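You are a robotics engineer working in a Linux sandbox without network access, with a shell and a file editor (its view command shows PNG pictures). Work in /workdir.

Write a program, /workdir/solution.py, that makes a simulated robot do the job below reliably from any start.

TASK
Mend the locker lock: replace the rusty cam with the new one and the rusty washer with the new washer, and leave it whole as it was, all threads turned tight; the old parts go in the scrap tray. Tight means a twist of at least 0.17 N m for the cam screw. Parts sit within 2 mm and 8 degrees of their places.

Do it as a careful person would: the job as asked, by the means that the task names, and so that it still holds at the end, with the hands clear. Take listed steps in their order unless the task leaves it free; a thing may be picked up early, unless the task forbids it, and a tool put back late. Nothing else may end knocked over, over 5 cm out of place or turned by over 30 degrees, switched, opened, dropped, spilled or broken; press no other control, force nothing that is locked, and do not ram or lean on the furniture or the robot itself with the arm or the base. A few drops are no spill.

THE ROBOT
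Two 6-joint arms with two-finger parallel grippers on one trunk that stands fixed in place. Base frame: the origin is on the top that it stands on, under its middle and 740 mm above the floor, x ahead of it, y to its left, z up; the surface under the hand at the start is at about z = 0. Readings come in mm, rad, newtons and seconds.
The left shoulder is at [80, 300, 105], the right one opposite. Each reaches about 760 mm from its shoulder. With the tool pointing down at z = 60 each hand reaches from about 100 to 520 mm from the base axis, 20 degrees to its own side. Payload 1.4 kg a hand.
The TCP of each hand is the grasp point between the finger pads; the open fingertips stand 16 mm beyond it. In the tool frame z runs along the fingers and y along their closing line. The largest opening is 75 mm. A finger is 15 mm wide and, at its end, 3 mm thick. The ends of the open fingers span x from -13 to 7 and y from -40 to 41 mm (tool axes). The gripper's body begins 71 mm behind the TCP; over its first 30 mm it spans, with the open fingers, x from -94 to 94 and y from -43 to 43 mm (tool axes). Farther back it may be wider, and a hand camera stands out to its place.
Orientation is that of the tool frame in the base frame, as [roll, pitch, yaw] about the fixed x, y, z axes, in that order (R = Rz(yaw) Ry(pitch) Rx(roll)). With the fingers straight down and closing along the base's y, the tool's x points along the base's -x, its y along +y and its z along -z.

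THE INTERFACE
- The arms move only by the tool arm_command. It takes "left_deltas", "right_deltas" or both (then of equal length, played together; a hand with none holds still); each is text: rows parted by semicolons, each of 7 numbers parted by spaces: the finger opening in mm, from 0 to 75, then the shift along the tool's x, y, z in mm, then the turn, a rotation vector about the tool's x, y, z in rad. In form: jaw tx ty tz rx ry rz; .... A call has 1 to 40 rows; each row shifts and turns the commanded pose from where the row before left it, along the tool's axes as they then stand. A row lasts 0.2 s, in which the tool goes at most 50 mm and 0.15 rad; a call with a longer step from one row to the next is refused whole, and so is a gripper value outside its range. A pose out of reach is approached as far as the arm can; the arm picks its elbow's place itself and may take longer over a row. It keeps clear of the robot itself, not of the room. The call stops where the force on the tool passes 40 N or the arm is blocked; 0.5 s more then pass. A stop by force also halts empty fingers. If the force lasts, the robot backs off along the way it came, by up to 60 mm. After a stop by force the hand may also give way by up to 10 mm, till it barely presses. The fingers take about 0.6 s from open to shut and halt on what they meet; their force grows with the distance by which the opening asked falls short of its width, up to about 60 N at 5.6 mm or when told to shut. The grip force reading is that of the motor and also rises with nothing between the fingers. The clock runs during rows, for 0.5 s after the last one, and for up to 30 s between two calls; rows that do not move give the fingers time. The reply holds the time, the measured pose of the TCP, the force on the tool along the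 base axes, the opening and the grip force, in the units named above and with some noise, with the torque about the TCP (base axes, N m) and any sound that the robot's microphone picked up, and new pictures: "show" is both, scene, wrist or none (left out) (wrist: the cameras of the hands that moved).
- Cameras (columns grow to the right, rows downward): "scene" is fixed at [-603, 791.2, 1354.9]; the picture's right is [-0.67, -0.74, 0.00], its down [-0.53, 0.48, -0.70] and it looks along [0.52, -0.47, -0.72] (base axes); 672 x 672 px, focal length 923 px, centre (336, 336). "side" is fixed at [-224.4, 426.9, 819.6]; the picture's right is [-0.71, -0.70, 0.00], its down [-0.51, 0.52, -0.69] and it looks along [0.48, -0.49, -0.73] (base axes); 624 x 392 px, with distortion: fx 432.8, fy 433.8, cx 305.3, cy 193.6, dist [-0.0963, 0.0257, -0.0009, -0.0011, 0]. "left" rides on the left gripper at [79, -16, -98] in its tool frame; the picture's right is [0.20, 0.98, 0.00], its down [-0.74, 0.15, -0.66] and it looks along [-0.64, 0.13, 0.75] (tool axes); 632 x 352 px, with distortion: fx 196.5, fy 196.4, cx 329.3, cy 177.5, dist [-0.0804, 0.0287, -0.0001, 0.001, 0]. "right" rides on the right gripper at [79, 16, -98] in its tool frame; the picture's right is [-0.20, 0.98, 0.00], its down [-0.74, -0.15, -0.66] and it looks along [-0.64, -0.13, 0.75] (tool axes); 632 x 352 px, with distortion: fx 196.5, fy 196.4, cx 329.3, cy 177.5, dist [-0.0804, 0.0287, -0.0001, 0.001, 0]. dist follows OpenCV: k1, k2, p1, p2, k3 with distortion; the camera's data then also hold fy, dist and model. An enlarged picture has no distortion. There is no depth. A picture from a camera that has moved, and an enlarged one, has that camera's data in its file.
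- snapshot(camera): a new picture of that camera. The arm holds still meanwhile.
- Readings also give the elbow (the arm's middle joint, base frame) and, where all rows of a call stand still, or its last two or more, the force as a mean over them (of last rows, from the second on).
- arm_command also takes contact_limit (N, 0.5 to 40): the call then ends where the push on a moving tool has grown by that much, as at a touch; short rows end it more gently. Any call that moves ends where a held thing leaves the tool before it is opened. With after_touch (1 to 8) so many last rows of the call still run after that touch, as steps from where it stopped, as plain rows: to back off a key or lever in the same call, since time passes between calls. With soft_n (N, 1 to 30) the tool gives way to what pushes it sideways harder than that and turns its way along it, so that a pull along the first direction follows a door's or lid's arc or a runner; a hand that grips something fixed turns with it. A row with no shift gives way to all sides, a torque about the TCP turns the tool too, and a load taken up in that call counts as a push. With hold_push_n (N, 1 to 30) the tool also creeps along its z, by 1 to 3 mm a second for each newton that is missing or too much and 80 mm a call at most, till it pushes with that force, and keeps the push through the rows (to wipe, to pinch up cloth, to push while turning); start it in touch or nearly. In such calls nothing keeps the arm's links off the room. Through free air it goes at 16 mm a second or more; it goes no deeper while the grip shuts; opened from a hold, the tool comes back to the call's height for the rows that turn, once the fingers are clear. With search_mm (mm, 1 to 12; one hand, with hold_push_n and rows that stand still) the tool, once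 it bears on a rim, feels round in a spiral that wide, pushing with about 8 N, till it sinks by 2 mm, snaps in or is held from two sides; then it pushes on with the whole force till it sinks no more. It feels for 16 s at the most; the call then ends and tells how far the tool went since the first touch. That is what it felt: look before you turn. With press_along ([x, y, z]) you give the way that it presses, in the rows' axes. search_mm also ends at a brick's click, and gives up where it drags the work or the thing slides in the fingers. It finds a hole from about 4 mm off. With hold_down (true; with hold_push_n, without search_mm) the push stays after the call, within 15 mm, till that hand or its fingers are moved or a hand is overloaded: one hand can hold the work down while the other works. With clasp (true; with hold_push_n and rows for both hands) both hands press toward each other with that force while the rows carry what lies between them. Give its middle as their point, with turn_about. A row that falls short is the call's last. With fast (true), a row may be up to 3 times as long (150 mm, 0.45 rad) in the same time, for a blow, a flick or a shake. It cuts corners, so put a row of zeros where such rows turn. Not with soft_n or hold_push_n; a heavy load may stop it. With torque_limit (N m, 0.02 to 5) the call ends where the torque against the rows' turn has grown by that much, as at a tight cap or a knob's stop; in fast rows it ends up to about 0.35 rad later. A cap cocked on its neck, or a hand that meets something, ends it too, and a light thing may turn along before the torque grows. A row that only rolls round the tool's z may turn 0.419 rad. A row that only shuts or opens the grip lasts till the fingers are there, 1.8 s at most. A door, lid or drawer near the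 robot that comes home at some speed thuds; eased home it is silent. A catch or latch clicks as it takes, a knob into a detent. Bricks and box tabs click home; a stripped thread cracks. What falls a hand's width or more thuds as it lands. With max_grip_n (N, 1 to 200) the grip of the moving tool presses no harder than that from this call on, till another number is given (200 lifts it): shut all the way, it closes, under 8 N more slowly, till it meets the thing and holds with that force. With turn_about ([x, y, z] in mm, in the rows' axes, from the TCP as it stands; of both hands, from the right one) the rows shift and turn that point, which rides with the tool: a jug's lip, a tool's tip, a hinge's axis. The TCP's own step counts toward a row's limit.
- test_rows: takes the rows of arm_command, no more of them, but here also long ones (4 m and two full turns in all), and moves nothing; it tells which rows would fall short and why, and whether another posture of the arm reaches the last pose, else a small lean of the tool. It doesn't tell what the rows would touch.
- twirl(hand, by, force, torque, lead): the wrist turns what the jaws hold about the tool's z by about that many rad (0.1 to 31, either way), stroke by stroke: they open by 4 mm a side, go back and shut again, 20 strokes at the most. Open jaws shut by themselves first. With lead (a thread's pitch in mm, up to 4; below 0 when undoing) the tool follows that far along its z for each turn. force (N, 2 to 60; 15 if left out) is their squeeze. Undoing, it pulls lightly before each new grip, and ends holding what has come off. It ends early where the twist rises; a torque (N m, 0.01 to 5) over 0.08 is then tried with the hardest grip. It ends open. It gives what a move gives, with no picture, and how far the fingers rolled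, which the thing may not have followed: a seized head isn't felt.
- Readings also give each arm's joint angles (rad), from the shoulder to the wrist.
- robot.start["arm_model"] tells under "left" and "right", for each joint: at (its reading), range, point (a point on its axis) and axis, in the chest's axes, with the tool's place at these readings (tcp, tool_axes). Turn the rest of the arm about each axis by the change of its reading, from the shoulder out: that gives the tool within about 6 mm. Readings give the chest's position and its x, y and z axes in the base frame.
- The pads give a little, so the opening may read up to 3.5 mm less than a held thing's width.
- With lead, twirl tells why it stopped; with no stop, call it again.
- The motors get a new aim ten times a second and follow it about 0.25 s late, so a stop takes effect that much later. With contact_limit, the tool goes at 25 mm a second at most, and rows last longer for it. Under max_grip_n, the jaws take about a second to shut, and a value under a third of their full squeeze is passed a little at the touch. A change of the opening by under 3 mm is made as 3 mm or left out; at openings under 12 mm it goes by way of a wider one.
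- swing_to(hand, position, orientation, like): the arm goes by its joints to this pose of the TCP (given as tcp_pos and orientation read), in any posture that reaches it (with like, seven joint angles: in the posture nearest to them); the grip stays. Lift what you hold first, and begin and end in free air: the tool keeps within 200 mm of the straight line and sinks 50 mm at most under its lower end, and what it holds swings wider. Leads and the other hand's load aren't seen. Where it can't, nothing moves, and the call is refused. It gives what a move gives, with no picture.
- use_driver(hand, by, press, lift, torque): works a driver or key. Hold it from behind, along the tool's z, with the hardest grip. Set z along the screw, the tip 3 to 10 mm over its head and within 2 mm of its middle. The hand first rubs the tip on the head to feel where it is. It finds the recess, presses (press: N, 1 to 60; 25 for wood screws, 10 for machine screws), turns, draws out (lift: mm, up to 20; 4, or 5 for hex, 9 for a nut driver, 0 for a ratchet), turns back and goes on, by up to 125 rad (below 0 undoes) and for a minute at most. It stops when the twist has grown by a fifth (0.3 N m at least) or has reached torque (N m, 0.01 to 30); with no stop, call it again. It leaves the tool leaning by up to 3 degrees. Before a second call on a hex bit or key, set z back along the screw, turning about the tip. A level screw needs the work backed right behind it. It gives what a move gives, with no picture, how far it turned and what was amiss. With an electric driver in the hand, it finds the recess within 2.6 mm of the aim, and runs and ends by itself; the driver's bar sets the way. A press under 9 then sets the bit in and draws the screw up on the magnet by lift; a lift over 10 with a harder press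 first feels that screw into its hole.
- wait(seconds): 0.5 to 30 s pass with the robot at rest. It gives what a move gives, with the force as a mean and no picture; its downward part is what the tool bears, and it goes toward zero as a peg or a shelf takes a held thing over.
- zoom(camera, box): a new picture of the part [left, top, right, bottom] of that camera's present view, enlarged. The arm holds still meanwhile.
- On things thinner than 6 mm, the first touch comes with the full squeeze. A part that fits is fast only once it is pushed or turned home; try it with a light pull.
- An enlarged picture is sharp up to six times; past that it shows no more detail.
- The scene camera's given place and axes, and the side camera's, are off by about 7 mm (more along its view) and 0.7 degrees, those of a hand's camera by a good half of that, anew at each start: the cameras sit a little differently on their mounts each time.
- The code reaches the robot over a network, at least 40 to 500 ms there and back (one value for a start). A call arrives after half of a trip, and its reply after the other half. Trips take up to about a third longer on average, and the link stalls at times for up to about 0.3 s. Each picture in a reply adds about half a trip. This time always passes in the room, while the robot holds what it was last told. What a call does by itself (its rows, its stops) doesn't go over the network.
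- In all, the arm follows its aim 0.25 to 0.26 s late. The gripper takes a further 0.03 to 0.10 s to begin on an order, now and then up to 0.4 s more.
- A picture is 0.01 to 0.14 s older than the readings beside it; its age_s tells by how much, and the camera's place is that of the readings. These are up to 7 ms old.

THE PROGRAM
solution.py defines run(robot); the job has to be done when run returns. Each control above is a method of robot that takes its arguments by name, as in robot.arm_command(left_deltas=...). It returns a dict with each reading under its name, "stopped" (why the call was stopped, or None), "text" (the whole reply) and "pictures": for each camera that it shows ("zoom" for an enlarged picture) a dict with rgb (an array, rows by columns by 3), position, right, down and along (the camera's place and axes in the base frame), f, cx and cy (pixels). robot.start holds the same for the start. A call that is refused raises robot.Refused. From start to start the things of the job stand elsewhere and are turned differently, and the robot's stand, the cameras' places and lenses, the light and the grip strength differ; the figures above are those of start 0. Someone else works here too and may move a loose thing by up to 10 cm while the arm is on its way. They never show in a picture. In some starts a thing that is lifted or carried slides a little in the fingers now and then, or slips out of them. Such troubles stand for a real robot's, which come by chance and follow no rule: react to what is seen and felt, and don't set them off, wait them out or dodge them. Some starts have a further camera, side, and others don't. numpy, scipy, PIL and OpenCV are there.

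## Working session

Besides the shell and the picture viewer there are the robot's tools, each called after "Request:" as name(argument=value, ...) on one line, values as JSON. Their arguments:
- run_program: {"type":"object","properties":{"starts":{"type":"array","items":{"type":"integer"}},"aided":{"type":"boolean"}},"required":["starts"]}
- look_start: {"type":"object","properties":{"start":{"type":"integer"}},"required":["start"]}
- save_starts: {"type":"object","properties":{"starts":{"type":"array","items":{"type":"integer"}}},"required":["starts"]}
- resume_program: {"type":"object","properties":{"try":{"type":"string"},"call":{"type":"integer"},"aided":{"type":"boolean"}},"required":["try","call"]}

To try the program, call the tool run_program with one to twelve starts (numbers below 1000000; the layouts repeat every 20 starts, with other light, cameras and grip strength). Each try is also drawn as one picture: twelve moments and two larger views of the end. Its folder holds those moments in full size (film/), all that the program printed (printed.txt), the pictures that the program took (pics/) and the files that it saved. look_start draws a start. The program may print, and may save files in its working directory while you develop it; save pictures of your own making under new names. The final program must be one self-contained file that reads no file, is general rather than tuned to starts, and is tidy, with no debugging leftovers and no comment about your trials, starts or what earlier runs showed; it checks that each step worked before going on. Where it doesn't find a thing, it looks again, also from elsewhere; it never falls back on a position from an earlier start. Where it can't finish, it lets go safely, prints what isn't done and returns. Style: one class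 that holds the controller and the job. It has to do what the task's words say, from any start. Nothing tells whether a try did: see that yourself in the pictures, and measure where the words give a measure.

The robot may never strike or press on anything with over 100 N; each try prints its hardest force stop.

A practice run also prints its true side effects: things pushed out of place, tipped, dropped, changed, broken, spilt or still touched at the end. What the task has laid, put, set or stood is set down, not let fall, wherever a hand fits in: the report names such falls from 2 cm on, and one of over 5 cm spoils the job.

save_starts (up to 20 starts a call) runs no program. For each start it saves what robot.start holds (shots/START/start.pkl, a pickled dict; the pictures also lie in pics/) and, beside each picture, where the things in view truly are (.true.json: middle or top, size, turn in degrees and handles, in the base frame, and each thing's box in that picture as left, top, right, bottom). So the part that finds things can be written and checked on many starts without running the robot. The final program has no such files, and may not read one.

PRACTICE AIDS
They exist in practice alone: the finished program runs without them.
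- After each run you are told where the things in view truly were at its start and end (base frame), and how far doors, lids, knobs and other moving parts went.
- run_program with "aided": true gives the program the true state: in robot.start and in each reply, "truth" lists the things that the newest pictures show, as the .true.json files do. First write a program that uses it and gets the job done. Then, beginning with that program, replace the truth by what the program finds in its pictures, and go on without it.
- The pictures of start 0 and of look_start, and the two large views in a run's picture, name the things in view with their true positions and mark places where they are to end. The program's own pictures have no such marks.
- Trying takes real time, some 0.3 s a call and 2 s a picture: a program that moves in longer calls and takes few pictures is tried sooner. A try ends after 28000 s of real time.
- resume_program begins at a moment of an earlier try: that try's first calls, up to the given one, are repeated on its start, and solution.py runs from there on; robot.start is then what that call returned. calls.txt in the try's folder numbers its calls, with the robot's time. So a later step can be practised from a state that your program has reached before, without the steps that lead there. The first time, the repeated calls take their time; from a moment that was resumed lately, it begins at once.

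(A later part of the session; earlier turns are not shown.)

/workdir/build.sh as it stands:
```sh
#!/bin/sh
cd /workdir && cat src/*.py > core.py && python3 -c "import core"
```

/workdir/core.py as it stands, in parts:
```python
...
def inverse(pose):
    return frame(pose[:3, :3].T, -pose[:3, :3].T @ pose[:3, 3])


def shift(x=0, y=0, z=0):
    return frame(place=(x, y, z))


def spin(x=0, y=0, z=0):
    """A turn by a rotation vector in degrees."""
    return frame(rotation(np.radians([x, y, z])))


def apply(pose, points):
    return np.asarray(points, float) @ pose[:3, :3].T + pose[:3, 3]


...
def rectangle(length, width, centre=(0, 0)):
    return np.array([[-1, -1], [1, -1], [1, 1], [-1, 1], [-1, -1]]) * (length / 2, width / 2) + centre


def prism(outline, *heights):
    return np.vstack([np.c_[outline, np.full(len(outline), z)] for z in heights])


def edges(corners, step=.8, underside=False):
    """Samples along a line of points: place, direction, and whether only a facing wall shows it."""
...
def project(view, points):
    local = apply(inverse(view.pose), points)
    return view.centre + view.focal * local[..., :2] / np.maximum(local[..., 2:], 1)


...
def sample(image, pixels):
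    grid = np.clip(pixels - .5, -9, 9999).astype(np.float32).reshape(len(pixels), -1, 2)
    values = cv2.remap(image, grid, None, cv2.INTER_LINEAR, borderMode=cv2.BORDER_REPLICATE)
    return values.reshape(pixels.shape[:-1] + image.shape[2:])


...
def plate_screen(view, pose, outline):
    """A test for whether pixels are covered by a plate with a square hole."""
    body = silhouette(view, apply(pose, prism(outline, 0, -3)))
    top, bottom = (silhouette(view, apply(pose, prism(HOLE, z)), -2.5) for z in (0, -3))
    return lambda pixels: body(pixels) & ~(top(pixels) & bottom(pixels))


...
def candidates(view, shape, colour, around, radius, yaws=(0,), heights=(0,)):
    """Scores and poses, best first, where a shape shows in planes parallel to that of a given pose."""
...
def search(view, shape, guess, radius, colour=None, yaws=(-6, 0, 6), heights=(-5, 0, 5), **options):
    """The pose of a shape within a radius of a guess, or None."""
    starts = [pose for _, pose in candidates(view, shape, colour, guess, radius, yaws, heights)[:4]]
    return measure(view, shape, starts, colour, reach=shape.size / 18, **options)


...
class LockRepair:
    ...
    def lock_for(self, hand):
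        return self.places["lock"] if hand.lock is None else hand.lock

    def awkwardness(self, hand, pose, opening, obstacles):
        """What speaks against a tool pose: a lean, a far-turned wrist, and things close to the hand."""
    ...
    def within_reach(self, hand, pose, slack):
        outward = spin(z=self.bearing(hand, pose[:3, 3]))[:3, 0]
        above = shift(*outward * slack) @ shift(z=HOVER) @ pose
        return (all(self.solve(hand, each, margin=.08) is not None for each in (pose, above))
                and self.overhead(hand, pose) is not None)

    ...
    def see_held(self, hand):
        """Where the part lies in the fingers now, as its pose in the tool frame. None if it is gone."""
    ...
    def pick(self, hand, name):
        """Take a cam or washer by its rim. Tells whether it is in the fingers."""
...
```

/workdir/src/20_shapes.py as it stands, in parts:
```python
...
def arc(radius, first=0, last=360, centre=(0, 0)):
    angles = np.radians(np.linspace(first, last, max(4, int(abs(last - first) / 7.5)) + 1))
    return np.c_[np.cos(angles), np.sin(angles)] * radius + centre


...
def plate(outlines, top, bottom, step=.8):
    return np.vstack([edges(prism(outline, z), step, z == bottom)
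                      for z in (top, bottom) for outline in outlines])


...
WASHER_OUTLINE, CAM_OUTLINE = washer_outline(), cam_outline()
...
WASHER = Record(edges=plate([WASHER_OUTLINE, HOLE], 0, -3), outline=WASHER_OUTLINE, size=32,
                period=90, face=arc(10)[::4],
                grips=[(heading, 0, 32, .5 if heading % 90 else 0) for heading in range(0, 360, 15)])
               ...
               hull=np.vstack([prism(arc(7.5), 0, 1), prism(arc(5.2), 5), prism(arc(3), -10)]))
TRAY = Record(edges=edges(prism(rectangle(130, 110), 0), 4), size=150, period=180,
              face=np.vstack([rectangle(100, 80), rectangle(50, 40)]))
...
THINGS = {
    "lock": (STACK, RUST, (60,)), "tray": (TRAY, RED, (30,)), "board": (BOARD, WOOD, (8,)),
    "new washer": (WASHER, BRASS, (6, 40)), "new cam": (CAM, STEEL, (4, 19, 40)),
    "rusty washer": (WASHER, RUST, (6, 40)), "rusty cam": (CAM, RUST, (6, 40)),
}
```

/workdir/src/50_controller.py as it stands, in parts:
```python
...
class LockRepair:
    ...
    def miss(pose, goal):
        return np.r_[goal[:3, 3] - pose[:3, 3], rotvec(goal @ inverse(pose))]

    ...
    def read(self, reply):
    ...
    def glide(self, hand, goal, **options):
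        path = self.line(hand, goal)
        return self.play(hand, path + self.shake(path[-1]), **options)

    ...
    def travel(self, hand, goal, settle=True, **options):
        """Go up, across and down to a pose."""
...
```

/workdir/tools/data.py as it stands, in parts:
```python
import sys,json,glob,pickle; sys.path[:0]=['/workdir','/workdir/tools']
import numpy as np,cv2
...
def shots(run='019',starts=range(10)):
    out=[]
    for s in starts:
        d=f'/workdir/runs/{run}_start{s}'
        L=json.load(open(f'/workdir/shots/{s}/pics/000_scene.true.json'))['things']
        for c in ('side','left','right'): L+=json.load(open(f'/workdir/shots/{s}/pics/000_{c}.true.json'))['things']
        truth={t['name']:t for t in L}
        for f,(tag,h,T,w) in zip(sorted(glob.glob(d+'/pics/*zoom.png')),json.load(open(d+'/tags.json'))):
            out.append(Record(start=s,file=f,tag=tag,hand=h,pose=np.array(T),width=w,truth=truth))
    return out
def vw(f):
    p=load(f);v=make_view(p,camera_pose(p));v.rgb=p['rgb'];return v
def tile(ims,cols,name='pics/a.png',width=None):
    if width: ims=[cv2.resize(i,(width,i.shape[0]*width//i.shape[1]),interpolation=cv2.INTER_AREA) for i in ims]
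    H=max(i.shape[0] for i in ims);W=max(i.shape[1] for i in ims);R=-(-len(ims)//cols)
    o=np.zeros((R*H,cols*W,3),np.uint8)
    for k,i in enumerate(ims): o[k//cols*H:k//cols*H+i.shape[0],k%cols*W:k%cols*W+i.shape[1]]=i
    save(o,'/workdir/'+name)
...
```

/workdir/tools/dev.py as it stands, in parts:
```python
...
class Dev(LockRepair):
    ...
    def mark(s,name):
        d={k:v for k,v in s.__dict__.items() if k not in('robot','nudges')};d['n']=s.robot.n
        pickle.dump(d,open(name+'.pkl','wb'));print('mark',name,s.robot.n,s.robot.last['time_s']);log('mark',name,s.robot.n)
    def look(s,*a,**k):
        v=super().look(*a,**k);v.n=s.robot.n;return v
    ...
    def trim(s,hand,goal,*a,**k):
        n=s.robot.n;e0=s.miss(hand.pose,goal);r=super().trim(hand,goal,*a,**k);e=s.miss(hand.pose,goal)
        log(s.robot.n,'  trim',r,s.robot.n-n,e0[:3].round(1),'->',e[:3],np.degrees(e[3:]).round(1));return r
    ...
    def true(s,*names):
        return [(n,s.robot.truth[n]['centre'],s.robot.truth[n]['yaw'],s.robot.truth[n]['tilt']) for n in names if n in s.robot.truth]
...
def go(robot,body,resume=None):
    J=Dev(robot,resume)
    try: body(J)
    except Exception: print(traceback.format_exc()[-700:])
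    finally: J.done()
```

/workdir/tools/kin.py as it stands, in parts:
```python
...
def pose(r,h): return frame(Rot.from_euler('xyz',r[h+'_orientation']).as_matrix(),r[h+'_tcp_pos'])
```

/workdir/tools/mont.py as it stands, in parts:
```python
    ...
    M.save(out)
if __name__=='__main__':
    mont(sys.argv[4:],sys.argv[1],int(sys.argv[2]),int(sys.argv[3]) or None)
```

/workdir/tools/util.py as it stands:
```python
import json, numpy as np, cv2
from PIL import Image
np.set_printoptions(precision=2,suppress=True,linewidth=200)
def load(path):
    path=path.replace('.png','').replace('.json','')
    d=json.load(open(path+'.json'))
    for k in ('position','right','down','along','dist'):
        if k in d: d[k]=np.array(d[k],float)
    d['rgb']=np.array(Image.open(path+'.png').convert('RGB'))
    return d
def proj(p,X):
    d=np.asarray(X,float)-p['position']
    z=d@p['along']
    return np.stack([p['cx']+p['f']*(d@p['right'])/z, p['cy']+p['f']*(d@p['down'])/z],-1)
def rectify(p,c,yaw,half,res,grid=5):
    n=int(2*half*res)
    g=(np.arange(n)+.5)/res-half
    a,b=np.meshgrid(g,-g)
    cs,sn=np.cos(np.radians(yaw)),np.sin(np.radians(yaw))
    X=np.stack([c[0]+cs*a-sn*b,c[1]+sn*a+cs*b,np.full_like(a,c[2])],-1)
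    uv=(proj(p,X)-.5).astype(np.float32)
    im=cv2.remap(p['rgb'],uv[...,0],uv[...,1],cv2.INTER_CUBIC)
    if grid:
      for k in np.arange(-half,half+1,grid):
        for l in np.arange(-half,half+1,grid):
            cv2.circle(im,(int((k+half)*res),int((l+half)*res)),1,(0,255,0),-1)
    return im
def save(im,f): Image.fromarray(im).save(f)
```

```bash
cd /workdir; for d in runs/026*; do echo $d; grep trim $d/log.txt | awk '{printf "%s/%s ", $3,$4}'; echo; done; sed -n '/mark out/,$p' runs/026_start3/log.txt
```

```text
runs/026_start0
True/7 True/3 True/2 True/2 True/2 True/8 True/2 True/2 True/1 True/2 True/1 True/2 True/1 True/10 True/3 True/2 
runs/026_start3
True/2 True/2 True/5 True/7 True/1 True/3 True/5 True/3 True/1 True/2 True/3 True/2 True/3 True/1 True/5 False/12 
runs/026_start5
True/8 True/3 True/5 True/5 True/2 True/2 True/5 True/2 True/2 True/2 True/1 True/1 
mark out 136
138   plan left rusty cam 15 cost 3.7 h180 l5 open 38
138   plan right rusty cam 15 cost 3.4 h0 l0 open 38
139   plan left rusty cam 15 cost 3.7 h180 l5 open 38
141   fit CAM OK 0.76 0.72 [303.88 -34.75  62.02] yaw 90.8 [-1.6 -1.1]
141   plan left rusty cam 5 cost 3.7 h180 l5 open 38
143   fit CAM OK 0.69 0.72 [302.13 -36.24  63.4 ] yaw 90.7 [-1.3 -0.9]
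146   trim True 3 [-0.5 -3.1 -7.9] -> [0.47 0.5  1.43] [-1.  -0.6  0.1]
147   fit CAM OK 0.68 0.72 [301.36 -36.76  63.76] yaw 90.5 [-1.1 -1. ]
148   trim True 1 [ 0.4 -1.4 -5.5] -> [ 0.2   0.46 -0.01] [-1.  -0.7  0.2]
151   fit CAM NO 0.56 0.61 [301.56 -38.48  93.43] yaw 89.3 [-2.4 -3.5]
151   fit CAM OK 0.70 0.61 [301.49 -37.45  93.94] yaw 89.4 [-2.7 -0.5]
151 see_held ['left'] ->  w 22.7 9.0 t 297.8
151 pick ['left', 'rusty cam'] -> True w 22.7 9.0 t 297.8
154   fit TRAY OK 0.76 0.78 [306.69 322.79  15.12] yaw -67.6 [-2.8 -6.1]
159 let_go ['left', 34] ->  w 33.8 9.0 t 315.1
159 scrap ['left'] ->  w 33.8 9.0 t 315.1
mark rusty_cam 159
159   plan left rusty washer 15 cost 5.4 h180 l10 open 46
159   plan right rusty washer 15 cost 4.0 h0 l0 open 46
159   plan left rusty washer 15 cost 5.4 h180 l10 open 46
161   fit WASHER OK 0.73 0.71 [302.46 -36.09  58.35] yaw 90.2 [-0.7 -1. ]
161   plan left rusty washer 5 cost 6.6 h180 l5 open 46
163   fit WASHER OK 0.73 0.70 [302.41 -35.63  60.31] yaw 90.5 [-1.  -1.4]
168   trim True 5 [ 0.  -1.5 -8.2] -> [-0.36  0.03 -0.57] [-0.2 -0.9 -0.2]
169   fit WASHER OK 0.72 0.70 [302.54 -35.99  60.33] yaw 90.4 [-1.  -1.3]
181   trim False 12 [ 0.3 -1.2 -7.9] -> [ 1.51 -0.64 -0.64] [-1.  -1.  -0.1]
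184   fit WASHER NO 0.49 0.57 [301.2  -35.81  92.13] yaw 90.4 [-0.9  3. ]
184   fit WASHER OK 0.73 0.60 [301.69 -38.24  90.64] yaw 90.1 [-0.2 -0.7]
184 see_held ['left'] ->  w 30.6 9.0 t 353.5
184 pick ['left', 'rusty washer'] -> True w 30.6 9.0 t 353.5
187   fit TRAY OK 0.75 0.88 [298.76 332.03  28.78] yaw -68.9 [-1.  -1.9]
192 let_go ['left', 42] ->  w 41.8 9.0 t 369.9
192 scrap ['left'] ->  w 41.8 9.0 t 369.9
mark rusty_washer 192
```

```bash
cd /workdir && cat > tools/show.py <<'E'
"""show.py run_dir first_call last_call [cols width] : zoom pictures with their fits"""
import sys,pickle,glob; sys.path[:0]=['/workdir','/workdir/tools']
from data import *
def zooms(d):
    calls=[l.split() for l in open(d+'/calls.txt') if l.strip() and l.split()[0].isdigit()]
    ns=[int(c[0]) for c in calls if c[-1]=='zoom'];fs=sorted(glob.glob(d+'/pics/*zoom.png'),key=lambda f:int(f.split('/')[-1].split('_')[0]))
    return dict(zip(ns[-len(fs):],fs))
if __name__=='__main__':
    d=sys.argv[1];a,b=int(sys.argv[2]),int(sys.argv[3]);cols=int(sys.argv[4]) if len(sys.argv)>4 else 3;w=int(sys.argv[5]) if len(sys.argv)>5 else 500
    F=pickle.load(open(d+'/fits.pkl','rb'))[0];ims=[]
    for n,f in zooms(d).items():
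        if not a<=n<=b: continue
        v=vw(f);im=v.rgb.copy();last={}
        for x in F:
            if x[0]==n: last[x[1]]=x
        for x in last.values():
            if len(sys.argv)>6: break
            v.pose=x[2]
            for px,py in project(v,x[4]): cv2.circle(im,(int(px),int(py)),1,(0,255,0) if x[5] else (255,0,255),-1)
        cv2.putText(im,str(n),(5,25),0,.9,(255,255,0),2);ims.append(im)
    tile(ims,cols,width=w)
E
python3 tools/show.py runs/026_start3 137 192 4 450
```

```text
(no output)
```

View /workdir/pics/a.png

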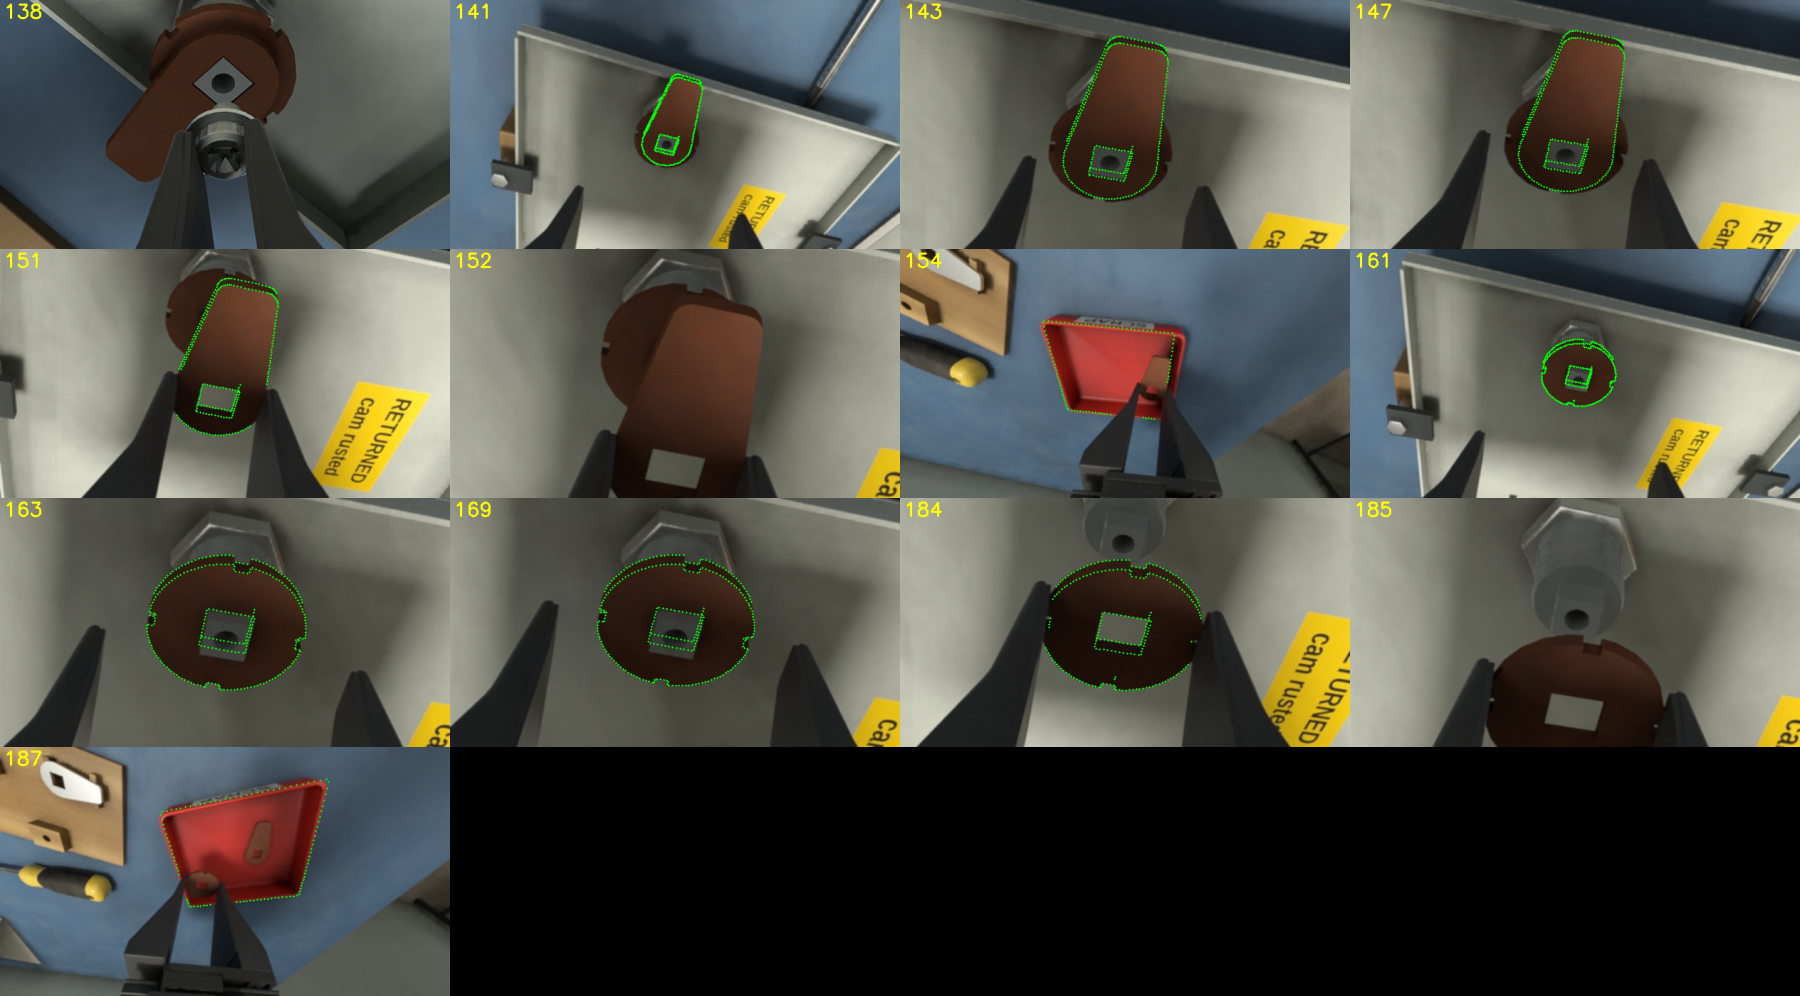

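```bash
cd /workdir && grep -n "pick\|see_held" runs/026_start0/log.txt; python3 - <<'E'
import sys; sys.path[:0]=['/workdir','/workdir/tools']
from show import *
ims=[]
for d,n in (('runs/026_start3',185),('runs/026_start0',None)):
    Z=zooms(d);n=n or sorted(Z)[-2]
    v=vw(Z[n]);print(n,v.rgb.shape,v.focal)
    ims.append(np.clip(v.rgb*1.6,0,255).astype(np.uint8))
Z=zooms('runs/026_start3');ims.append(vw(Z[138]).rgb)
Z=zooms('runs/026_start5');ims.append(vw(Z[max(Z)]).rgb)
tile(ims,2,width=900)
E
```

```text
89:180 see_held ['left'] ->  w 22.7 8.9 t 335.6
90:180 pick ['left', 'rusty cam'] -> True w 22.7 8.9 t 335.6
105:201 see_held ['left'] ->  w 30.8 8.9 t 375.1
106:201 pick ['left', 'rusty washer'] -> True w 30.8 8.9 t 375.1
185 (351, 632, 3) 1150.0
202 (351, 632, 3) 1148.1
```

View /workdir/pics/a.png

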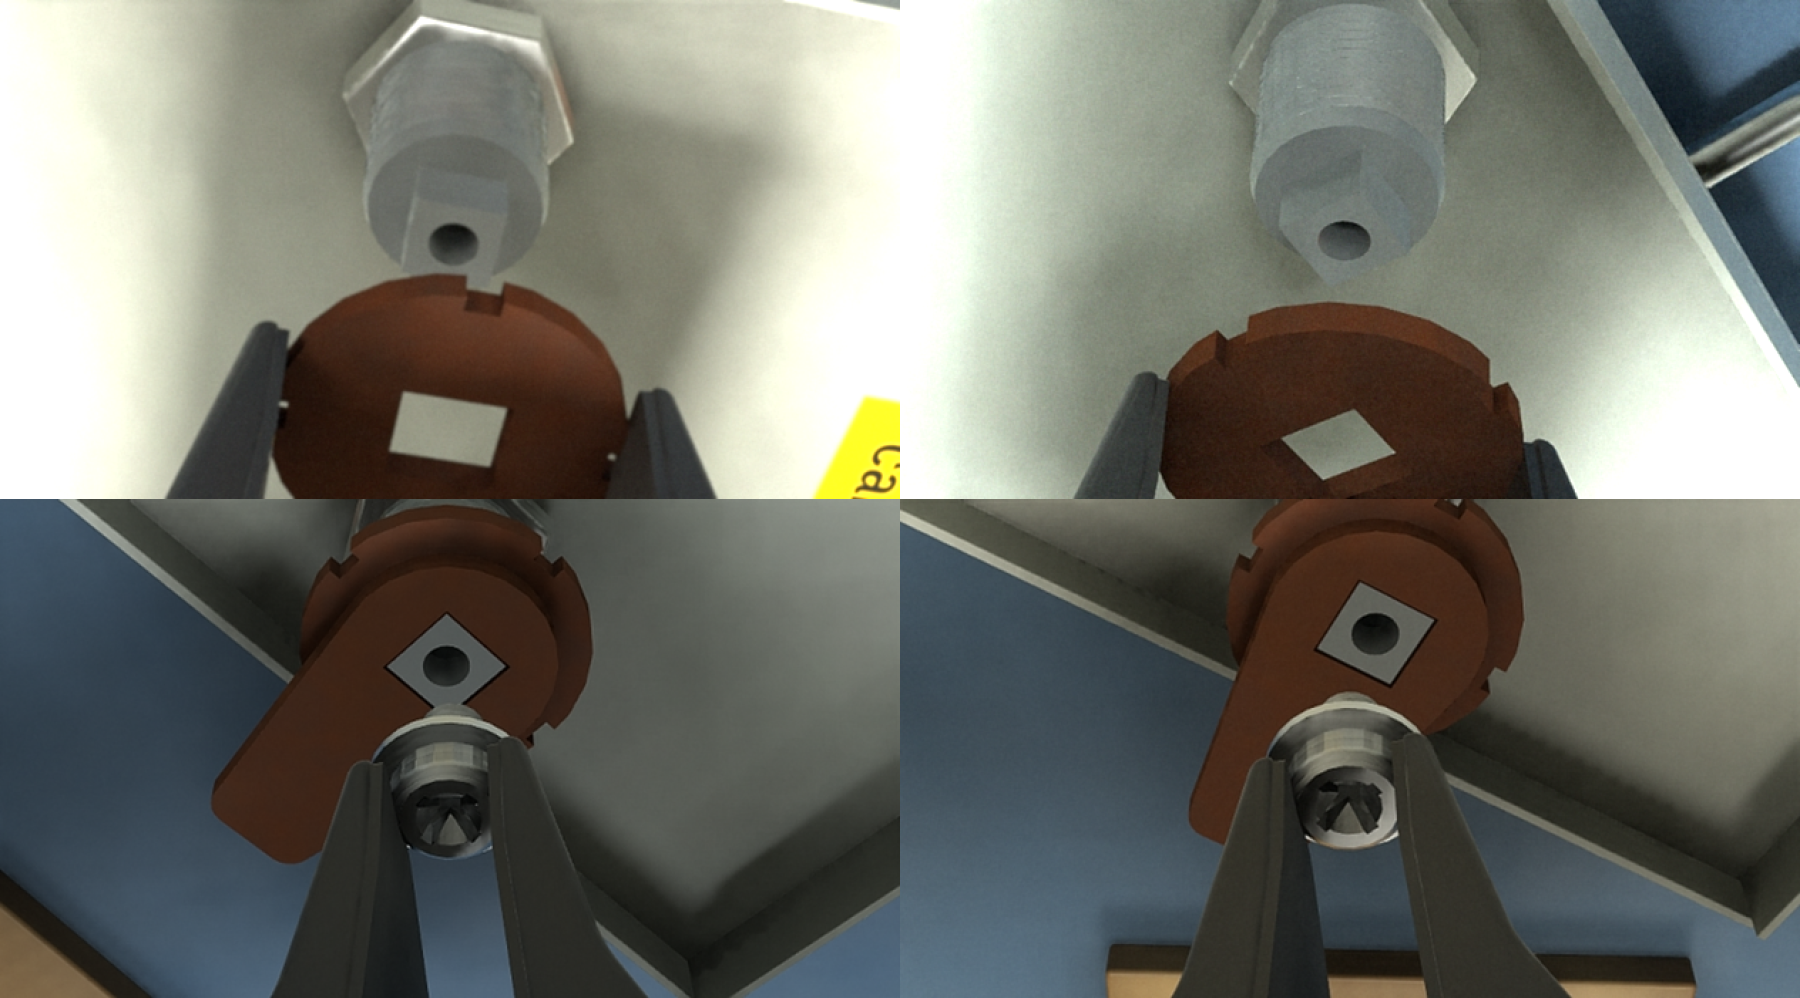

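```bash
cd /workdir && cat > /tmp/m.py <<'E'
import sys; sys.path[:0]=['/workdir','/workdir/tools']
from show import *
np.set_printoptions(precision=2,suppress=True)
ims=[]
for d,n in (('runs/026_start3',185),('runs/026_start0',202)):
    Z=zooms(d);F=pickle.load(open(d+'/fits.pkl','rb'))[0]
    v=vw(Z[n]);W=[f for f in F if f[1]=='WASHER' and f[0]<n-1][-1][3]@shift(z=3)
    v.pose=[f for f in F if f[0]==n-1][-1][2]
    best=[]
    for R in (9,9.25,9.5,9.75,10):
      for rb in (2.4,2.5,2.6):
        S=Record(edges=np.vstack([edges(prism(arc(rb),-.2),.4),edges(prism(rectangle(9,9),-.2)),edges(prism(arc(R),-6))]),size=20)
        P=candidates(v,S,None,W,5,(0,),(0,))[0][1]
        f=fit(v,S,P,slack=(3,3,3,.5,.5,1),reach=.8);best.append((f.score,R,rb,(inverse(W)@f.pose)[:3,3],f.pose,S))
    best.sort(key=lambda b:-b[0])
    for b in best[:5]: print(b[:4])
    P=best[0][4];v.rgb=np.clip(v.rgb*1.5,0,255).astype(np.uint8)
    for z in (-6,-21,-25):
        ax=np.arange(-300,300)/15
        px=project(v,apply(P,np.dstack([*np.meshgrid(ax,-ax),np.full((600,600),z)])))
        im=sample(v.rgb,px).copy()
        for r in (9.5,13,15): cv2.circle(im,(300,300),int(r*15),(255,0,0),1)
        ims.append(im)
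tile(ims,3,width=500)
E
python3 /tmp/m.py
```

```text
(np.float64(0.7069983509412672), 9, 2.5, array([-0.15,  0.89, -0.2 ]))
(np.float64(0.6583867821005424), 9, 2.4, array([-0.12,  0.88, -0.25]))
(np.float64(0.6495769532507717), 9.25, 2.6, array([-2.58,  0.49, -3.73]))
(np.float64(0.6430669955781637), 9.25, 2.5, array([-2.53,  0.51, -3.71]))
(np.float64(0.6382870261731455), 9, 2.6, array([-0.33,  0.83, -0.55]))
(np.float64(0.6621599480797442), 9, 2.5, array([0.14, 1.1 , 0.07]))
(np.float64(0.6329282833989749), 9, 2.6, array([-0.07,  0.84, -0.28]))
(np.float64(0.6075936738089908), 9.25, 2.6, array([-1.38, -1.06, -2.7 ]))
(np.float64(0.5820451904432836), 9.25, 2.5, array([-1.16, -0.72, -2.26]))
(np.float64(0.5812970885418753), 9, 2.4, array([0.23, 1.2 , 0.23]))
```

View /workdir/pics/a.png

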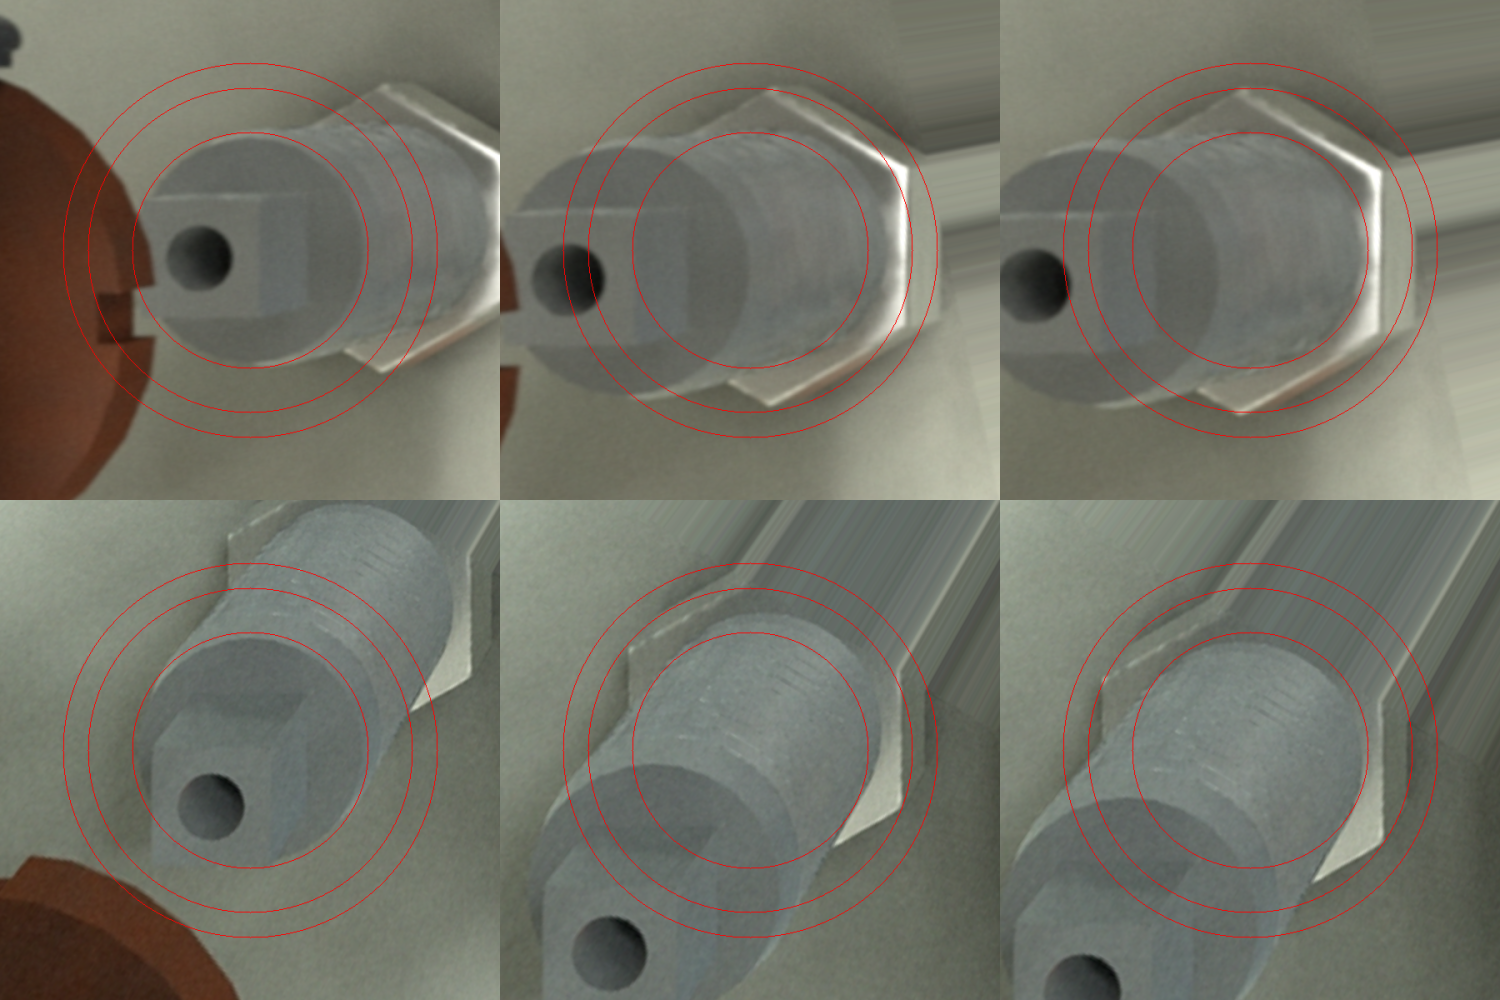

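```bash
cd /workdir && python3 - <<'E'
p='src/20_shapes.py';s=open(p).read()
s=s.replace('''TRAY = Record(''','''BORE = Record(edges=edges(prism(arc(2.5), -.2), .3), size=8)
SPINDLE = np.vstack([BORE.edges, edges(prism(rectangle(9, 9), -.2))])
BARE_LOCK = Record(edges=np.vstack([SPINDLE, edges(prism(arc(9), -6))]), size=20,
                   solids=[prism(rectangle(9, 9), -.2, -5.9)])
LOCK_WITH_WASHER = Record(edges=np.vstack([SPINDLE, plate([WASHER_OUTLINE], -3, -6)]), size=32)
TRAY = Record(''')
open(p,'w').write(s)
E
cat > src/78_seat.py <<'E'

    # -- seating a plate

    def held_view(self, hand, point, span):
        """A close look past the held plate."""
        view = self.look(hand, point, span)
        outline = THINGS[hand.held.name][0].outline
        view.screens.append(plate_screen(view, hand.pose @ hand.held.pose, outline))
        return view

    def holding_at(self, hand, pose):
        """The tool pose that puts the held thing at a pose."""
        return pose @ inverse(hand.held.pose)

    def see_bore(self, hand, lock, radius):
        """The lock's pose, moved level to where its bore shows through the held plate's hole."""
        view = self.held_view(hand, lock[:3, 3], 30)
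        return search(view, BORE, lock, radius, yaws=(0,), heights=(0,), least=.5,
                      slack=(2, 2, .01, .01, .01, .01))

    def approach_seat(self, hand):
        shape = THINGS[hand.held.name][0]
        beneath = BARE_LOCK if shape is WASHER else LOCK_WITH_WASHER
        turn = min((spin(z=yaw) for yaw in range(0, 360, shape.period)), key=lambda turn: self.awkwardness(
            hand, self.holding_at(hand, self.lock_for(hand) @ turn), 30, ())
            + 100 * (not self.within_reach(hand, self.holding_at(hand, self.lock_for(hand) @ turn), 0)))
        lock = self.lock_for(hand) @ turn
        self.travel(hand, self.holding_at(hand, shift(z=36) @ lock))
        self.see_held(hand)
        view = self.held_view(hand, lock[:3, 3], 56)
        lock = search(view, beneath, lock, 12, yaws=(0,), heights=(-3, 0, 3), least=.5, slack=(4, 4, 2, .7, .7, 1.5))
        return lock
E
./build.sh && cat > solution.py <<'E'
import sys; sys.path.insert(0,'/workdir/tools')
from dev import *
def body(J):
    h=J.left
    print(J.pick(h,'new washer'),J.true('new washer'));J.mark('held')
    print(h.held.pose)
    lock=J.approach_seat(h)
    J.glide(h,J.holding_at(h,lock@shift(z=14)))
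    J.trim(h,J.holding_at(h,lock@shift(z=5)),(.5,.5,.5,1))
    b=J.see_bore(h,lock,3);print((inverse(lock)@b)[:3,3],(inverse(b)@h.pose@h.held.pose)[:3,3])
    J.lk=b;J.mark('above')
def run(robot): go(robot,body,'/workdir/runs/026_start3/rusty_washer.pkl')
E
```

```text
(no output)
```

Request:
resume_program(try="026_start3", call=192, aided=true)

```text
start 3: the program ran to its end; ended at 417 s after 30 calls; force stops 0; side effects: rp stop is still touched; rp screw is still touched; picture: runs/027_start3/film.png
truly, at the start (base frame, mm): new washer middle [187.0, 101.0, 2.0], turned -68.0 degrees; new cam middle [268.0, 174.0, 18.0], turned -98.0 degrees; cam screw middle [300.0, -40.0, 57.0], turned -90.0 degrees; rusty cam middle [300.0, -29.0, 58.0], turned -90.0 degrees; rusty washer middle [300.0, -40.0, 55.0], turned -90.0 degrees; scrap tray top [301.0, 326.0, 4.0], turned -69.0 degrees; red scrap tray middle [301.0, 326.0, 15.0], turned -69.0 degrees; leaflet middle [574.0, -256.0, 133.0], turned -97.0 degrees; spares board middle [288.0, 137.0, 10.0], turned -98.0 degrees; cross screwdriver middle [383.0, 75.0, 15.0], turned -89.0 degrees
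truly, at the end (base frame, mm): new washer middle [301.0, -37.0, 63.0], turned -90.0 degrees; new cam middle [268.0, 174.0, 18.0], turned -98.0 degrees; cam screw middle [365.0, -399.0, 114.0], turned -76.0 degrees; rusty cam middle [289.0, 347.0, 6.0], turned 11.0 degrees; rusty washer middle [313.0, 305.0, 6.0], turned 1.0 degrees; scrap tray top [301.0, 326.0, 4.0], turned -69.0 degrees; cross screwdriver middle [383.0, 75.0, 15.0], turned -89.0 degrees; spares board middle [288.0, 137.0, 10.0], turned -98.0 degrees; leaflet middle [574.0, -256.0, 133.0], turned -97.0 degrees; red scrap tray middle [301.0, 326.0, 15.0], turned -69.0 degrees
True [('new washer', [187.0, 101.0, 22.0], -68.0, 1)]
mark held 214 401.3
[[-0.    1.   -0.07  1.15]
 [ 1.    0.   -0.    0.01]
 [-0.   -0.07 -1.   14.1 ]
 [ 0.    0.    0.    1.  ]]
[-1.34 -0.98  0.  ] [0.84 2.78 5.21]
mark above 222 416.6
```

```bash
cd /workdir; d=$(ls -d runs/* | tail -n 1); cat $d/log.txt; python3 tools/show.py $d 193 999 3 600
```

```text
192   plan left new washer 15 cost 6.1 h270 l10 open 46
194   fit WASHER OK 0.82 0.72 [190.41 104.98   5.38] yaw 112.8 [-1.1 -1.1]
195   fit BOARD OK 0.82 0.62 [292.18 141.16  11.26] yaw 82.6 [-1.1 -1.1]
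195   plan left new washer 5 cost 4.3 h270 l5 open 46
197   fit WASHER OK 0.88 0.70 [189.67 104.44   5.33] yaw 22.7 [-0.9 -1.2]
209   trim False 12 [ 0.3 -3.1 -9.9] -> [ 0.74 -0.78  1.96] [-0.8 -0.5  0. ]
210   fit WASHER OK 0.88 0.70 [189.26 103.96   5.32] yaw 22.6 [-0.9 -1.4]
211   trim True 1 [ 1.1 -2.1 -5.3] -> [-0.24  0.55  0.25] [-0.6 -0.5 -0. ]
214   fit WASHER OK 0.86 0.59 [189.55 104.54  25.78] yaw 22.5 [-0.4 -2.4]
214 see_held ['left'] ->  w 30.6 9.0 t 401.3
214 pick ['left', 'new washer'] -> True w 30.6 9.0 t 401.3
mark held 214
216   fit WASHER OK 0.82 0.59 [299.95 -33.56  96.4 ] yaw 0.8 [-1.  -1.8]
216 see_held ['left'] ->  w 30.6 9.0 t 408.4
217   fit BARE_LOCK OK 0.81 0.68 [303.03 -35.59  63.48] yaw 0.4 [-1.  -1.1]
221   trim True 3 [ 0.1 -1.  -4.6] -> [-0.12 -0.17  0.14] [-0.9 -0.4  0. ]
222   fit BORE OK 0.64 1.00 [301.7  -36.58  63.44] yaw 0.4 [-1.  -1.1]
mark above 222
```

View /workdir/pics/a.png

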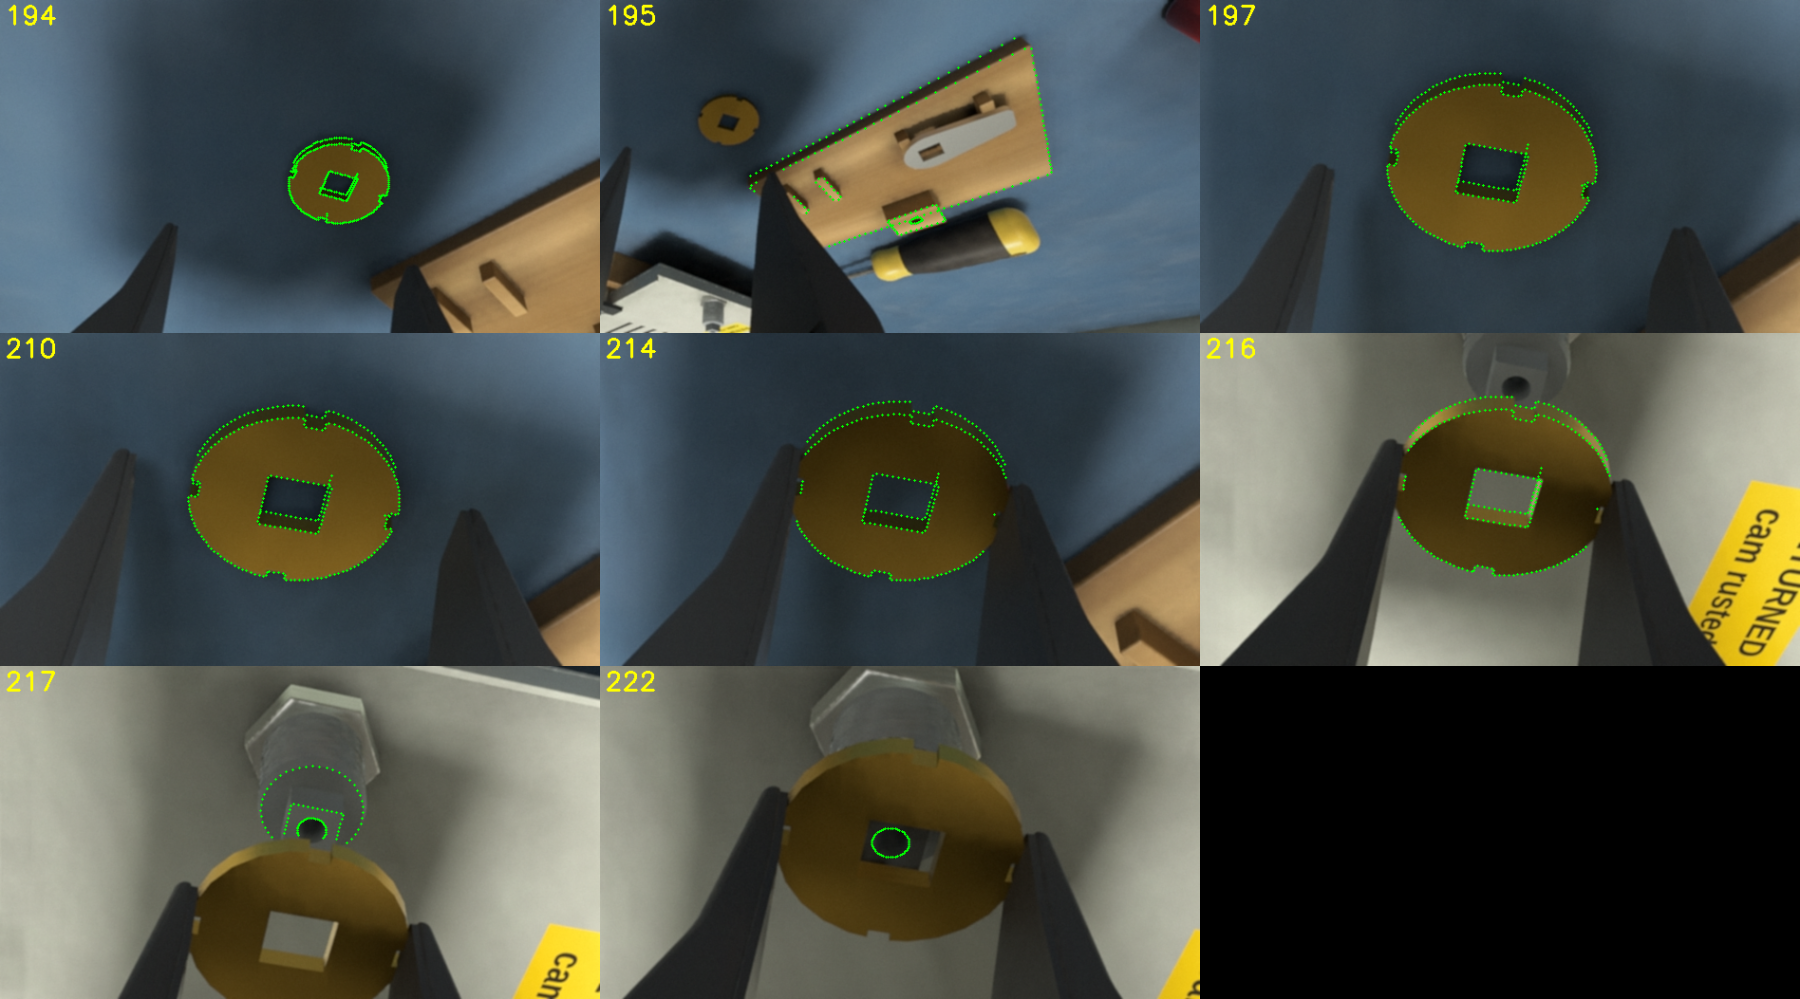

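```bash
cd /workdir && cat > solution.py <<'E'
import sys; sys.path.insert(0,'/workdir/tools')
from dev import *
def body(J):
    h=J.left;lock=J.lk
    for z in (8,6,9):
        J.trim(h,J.holding_at(h,lock@shift(z=z)),(.5,.5,.5,1),tries=3)
        a=h.pose;J.look(h,lock[:3,3],30);b=h.pose;J.read(J.robot.wait(seconds=.5));c=h.pose;J.look(h,lock[:3,3],30);d=h.pose
        for x in (b,c,d): print((J.miss(a,x)*[1,1,1,1e3,1e3,1e3]).round(1))
    r=J.robot.zoom(camera='left',box=[200,100,400,211]);print(r.keys(),{k:v for k,v in r['pictures']['zoom'].items() if k!='rgb'},r['text'])
    for hh in J.hands: print(hh.stated_mount,hh.mount[:3,3])
def run(robot): go(robot,body,'/workdir/runs/027_start3/above.pkl')
E
```

```text
(no output)
```

Request:
resume_program(try="027_start3", call=222)

```text
start 3: the program ran to its end; ended at 431 s after 19 calls; force stops 0; side effects: rp stop is still touched; rp screw is still touched; picture: runs/028_start3/film.png
truly, at the start (base frame, mm): new washer middle [187.0, 101.0, 2.0], turned -68.0 degrees; new cam middle [268.0, 174.0, 18.0], turned -98.0 degrees; cam screw middle [300.0, -40.0, 57.0], turned -90.0 degrees; rusty cam middle [300.0, -29.0, 58.0], turned -90.0 degrees; rusty washer middle [300.0, -40.0, 55.0], turned -90.0 degrees; scrap tray top [301.0, 326.0, 4.0], turned -69.0 degrees; red scrap tray middle [301.0, 326.0, 15.0], turned -69.0 degrees; leaflet middle [574.0, -256.0, 133.0], turned -97.0 degrees; spares board middle [288.0, 137.0, 10.0], turned -98.0 degrees; cross screwdriver middle [383.0, 75.0, 15.0], turned -89.0 degrees
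truly, at the end (base frame, mm): new washer middle [300.0, -39.0, 68.0], turned -90.0 degrees; new cam middle [268.0, 174.0, 18.0], turned -98.0 degrees; cam screw middle [365.0, -398.0, 113.0], turned -78.0 degrees; rusty cam middle [289.0, 347.0, 6.0], turned 11.0 degrees; rusty washer middle [313.0, 305.0, 6.0], turned 1.0 degrees; scrap tray top [301.0, 326.0, 4.0], turned -69.0 degrees; cross screwdriver middle [383.0, 75.0, 15.0], turned -89.0 degrees; spares board middle [288.0, 137.0, 10.0], turned -98.0 degrees; leaflet middle [574.0, -256.0, 133.0], turned -97.0 degrees; red scrap tray middle [301.0, 326.0, 15.0], turned -69.0 degrees
[-0.5  1.3  0.3  0.9 -2.1  0.5]
[0. 0. 0. 0. 0. 0.]
[-0.5  1.3  0.3  0.8 -2.1  0.5]
[-0.4  1.3  0.3  0.3 -2.5 -0.1]
[0.1 0.  0.  0.  0.  0. ]
[-0.4  1.3  0.3  0.1 -2.8 -0. ]
[-0.5  1.5  0.4  0.7 -3.2  0.6]
[ 0.   0.  -0.1  0.   0.   0. ]
[-0.5  1.5  0.3  0.7 -3.1  0.6]
dict_keys(['stopped', 'text', '3.04 times; it has an f, cx and cy of its own', 'pictures']) {'position': array([283.8,  47.4, 181. ]), 'right': array([0.98, 0.21, 0.  ]), 'down': array([ 0.15, -0.7 ,  0.69]), 'along': array([ 0.15, -0.68, -0.72]), 'f': 597.5, 'cx': 411.6, 'cy': 245.5, 'age_s': 0.039} 3.04 times; it has an f, cx and cy of its own
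[[  0.2   -0.74  -0.64  78.29]
 [  0.98   0.15   0.13 -15.4 ]
 [  0.    -0.66   0.75 -97.93]
 [  0.     0.     0.     1.  ]] [  85.7   -16.6  -101.25]
[[ -0.2   -0.74  -0.64  78.44]
 [  0.98  -0.15  -0.14  15.84]
 [  0.    -0.66   0.75 -96.95]
 [  0.     0.     0.     1.  ]] [  87.91   16.09 -100.91]
```

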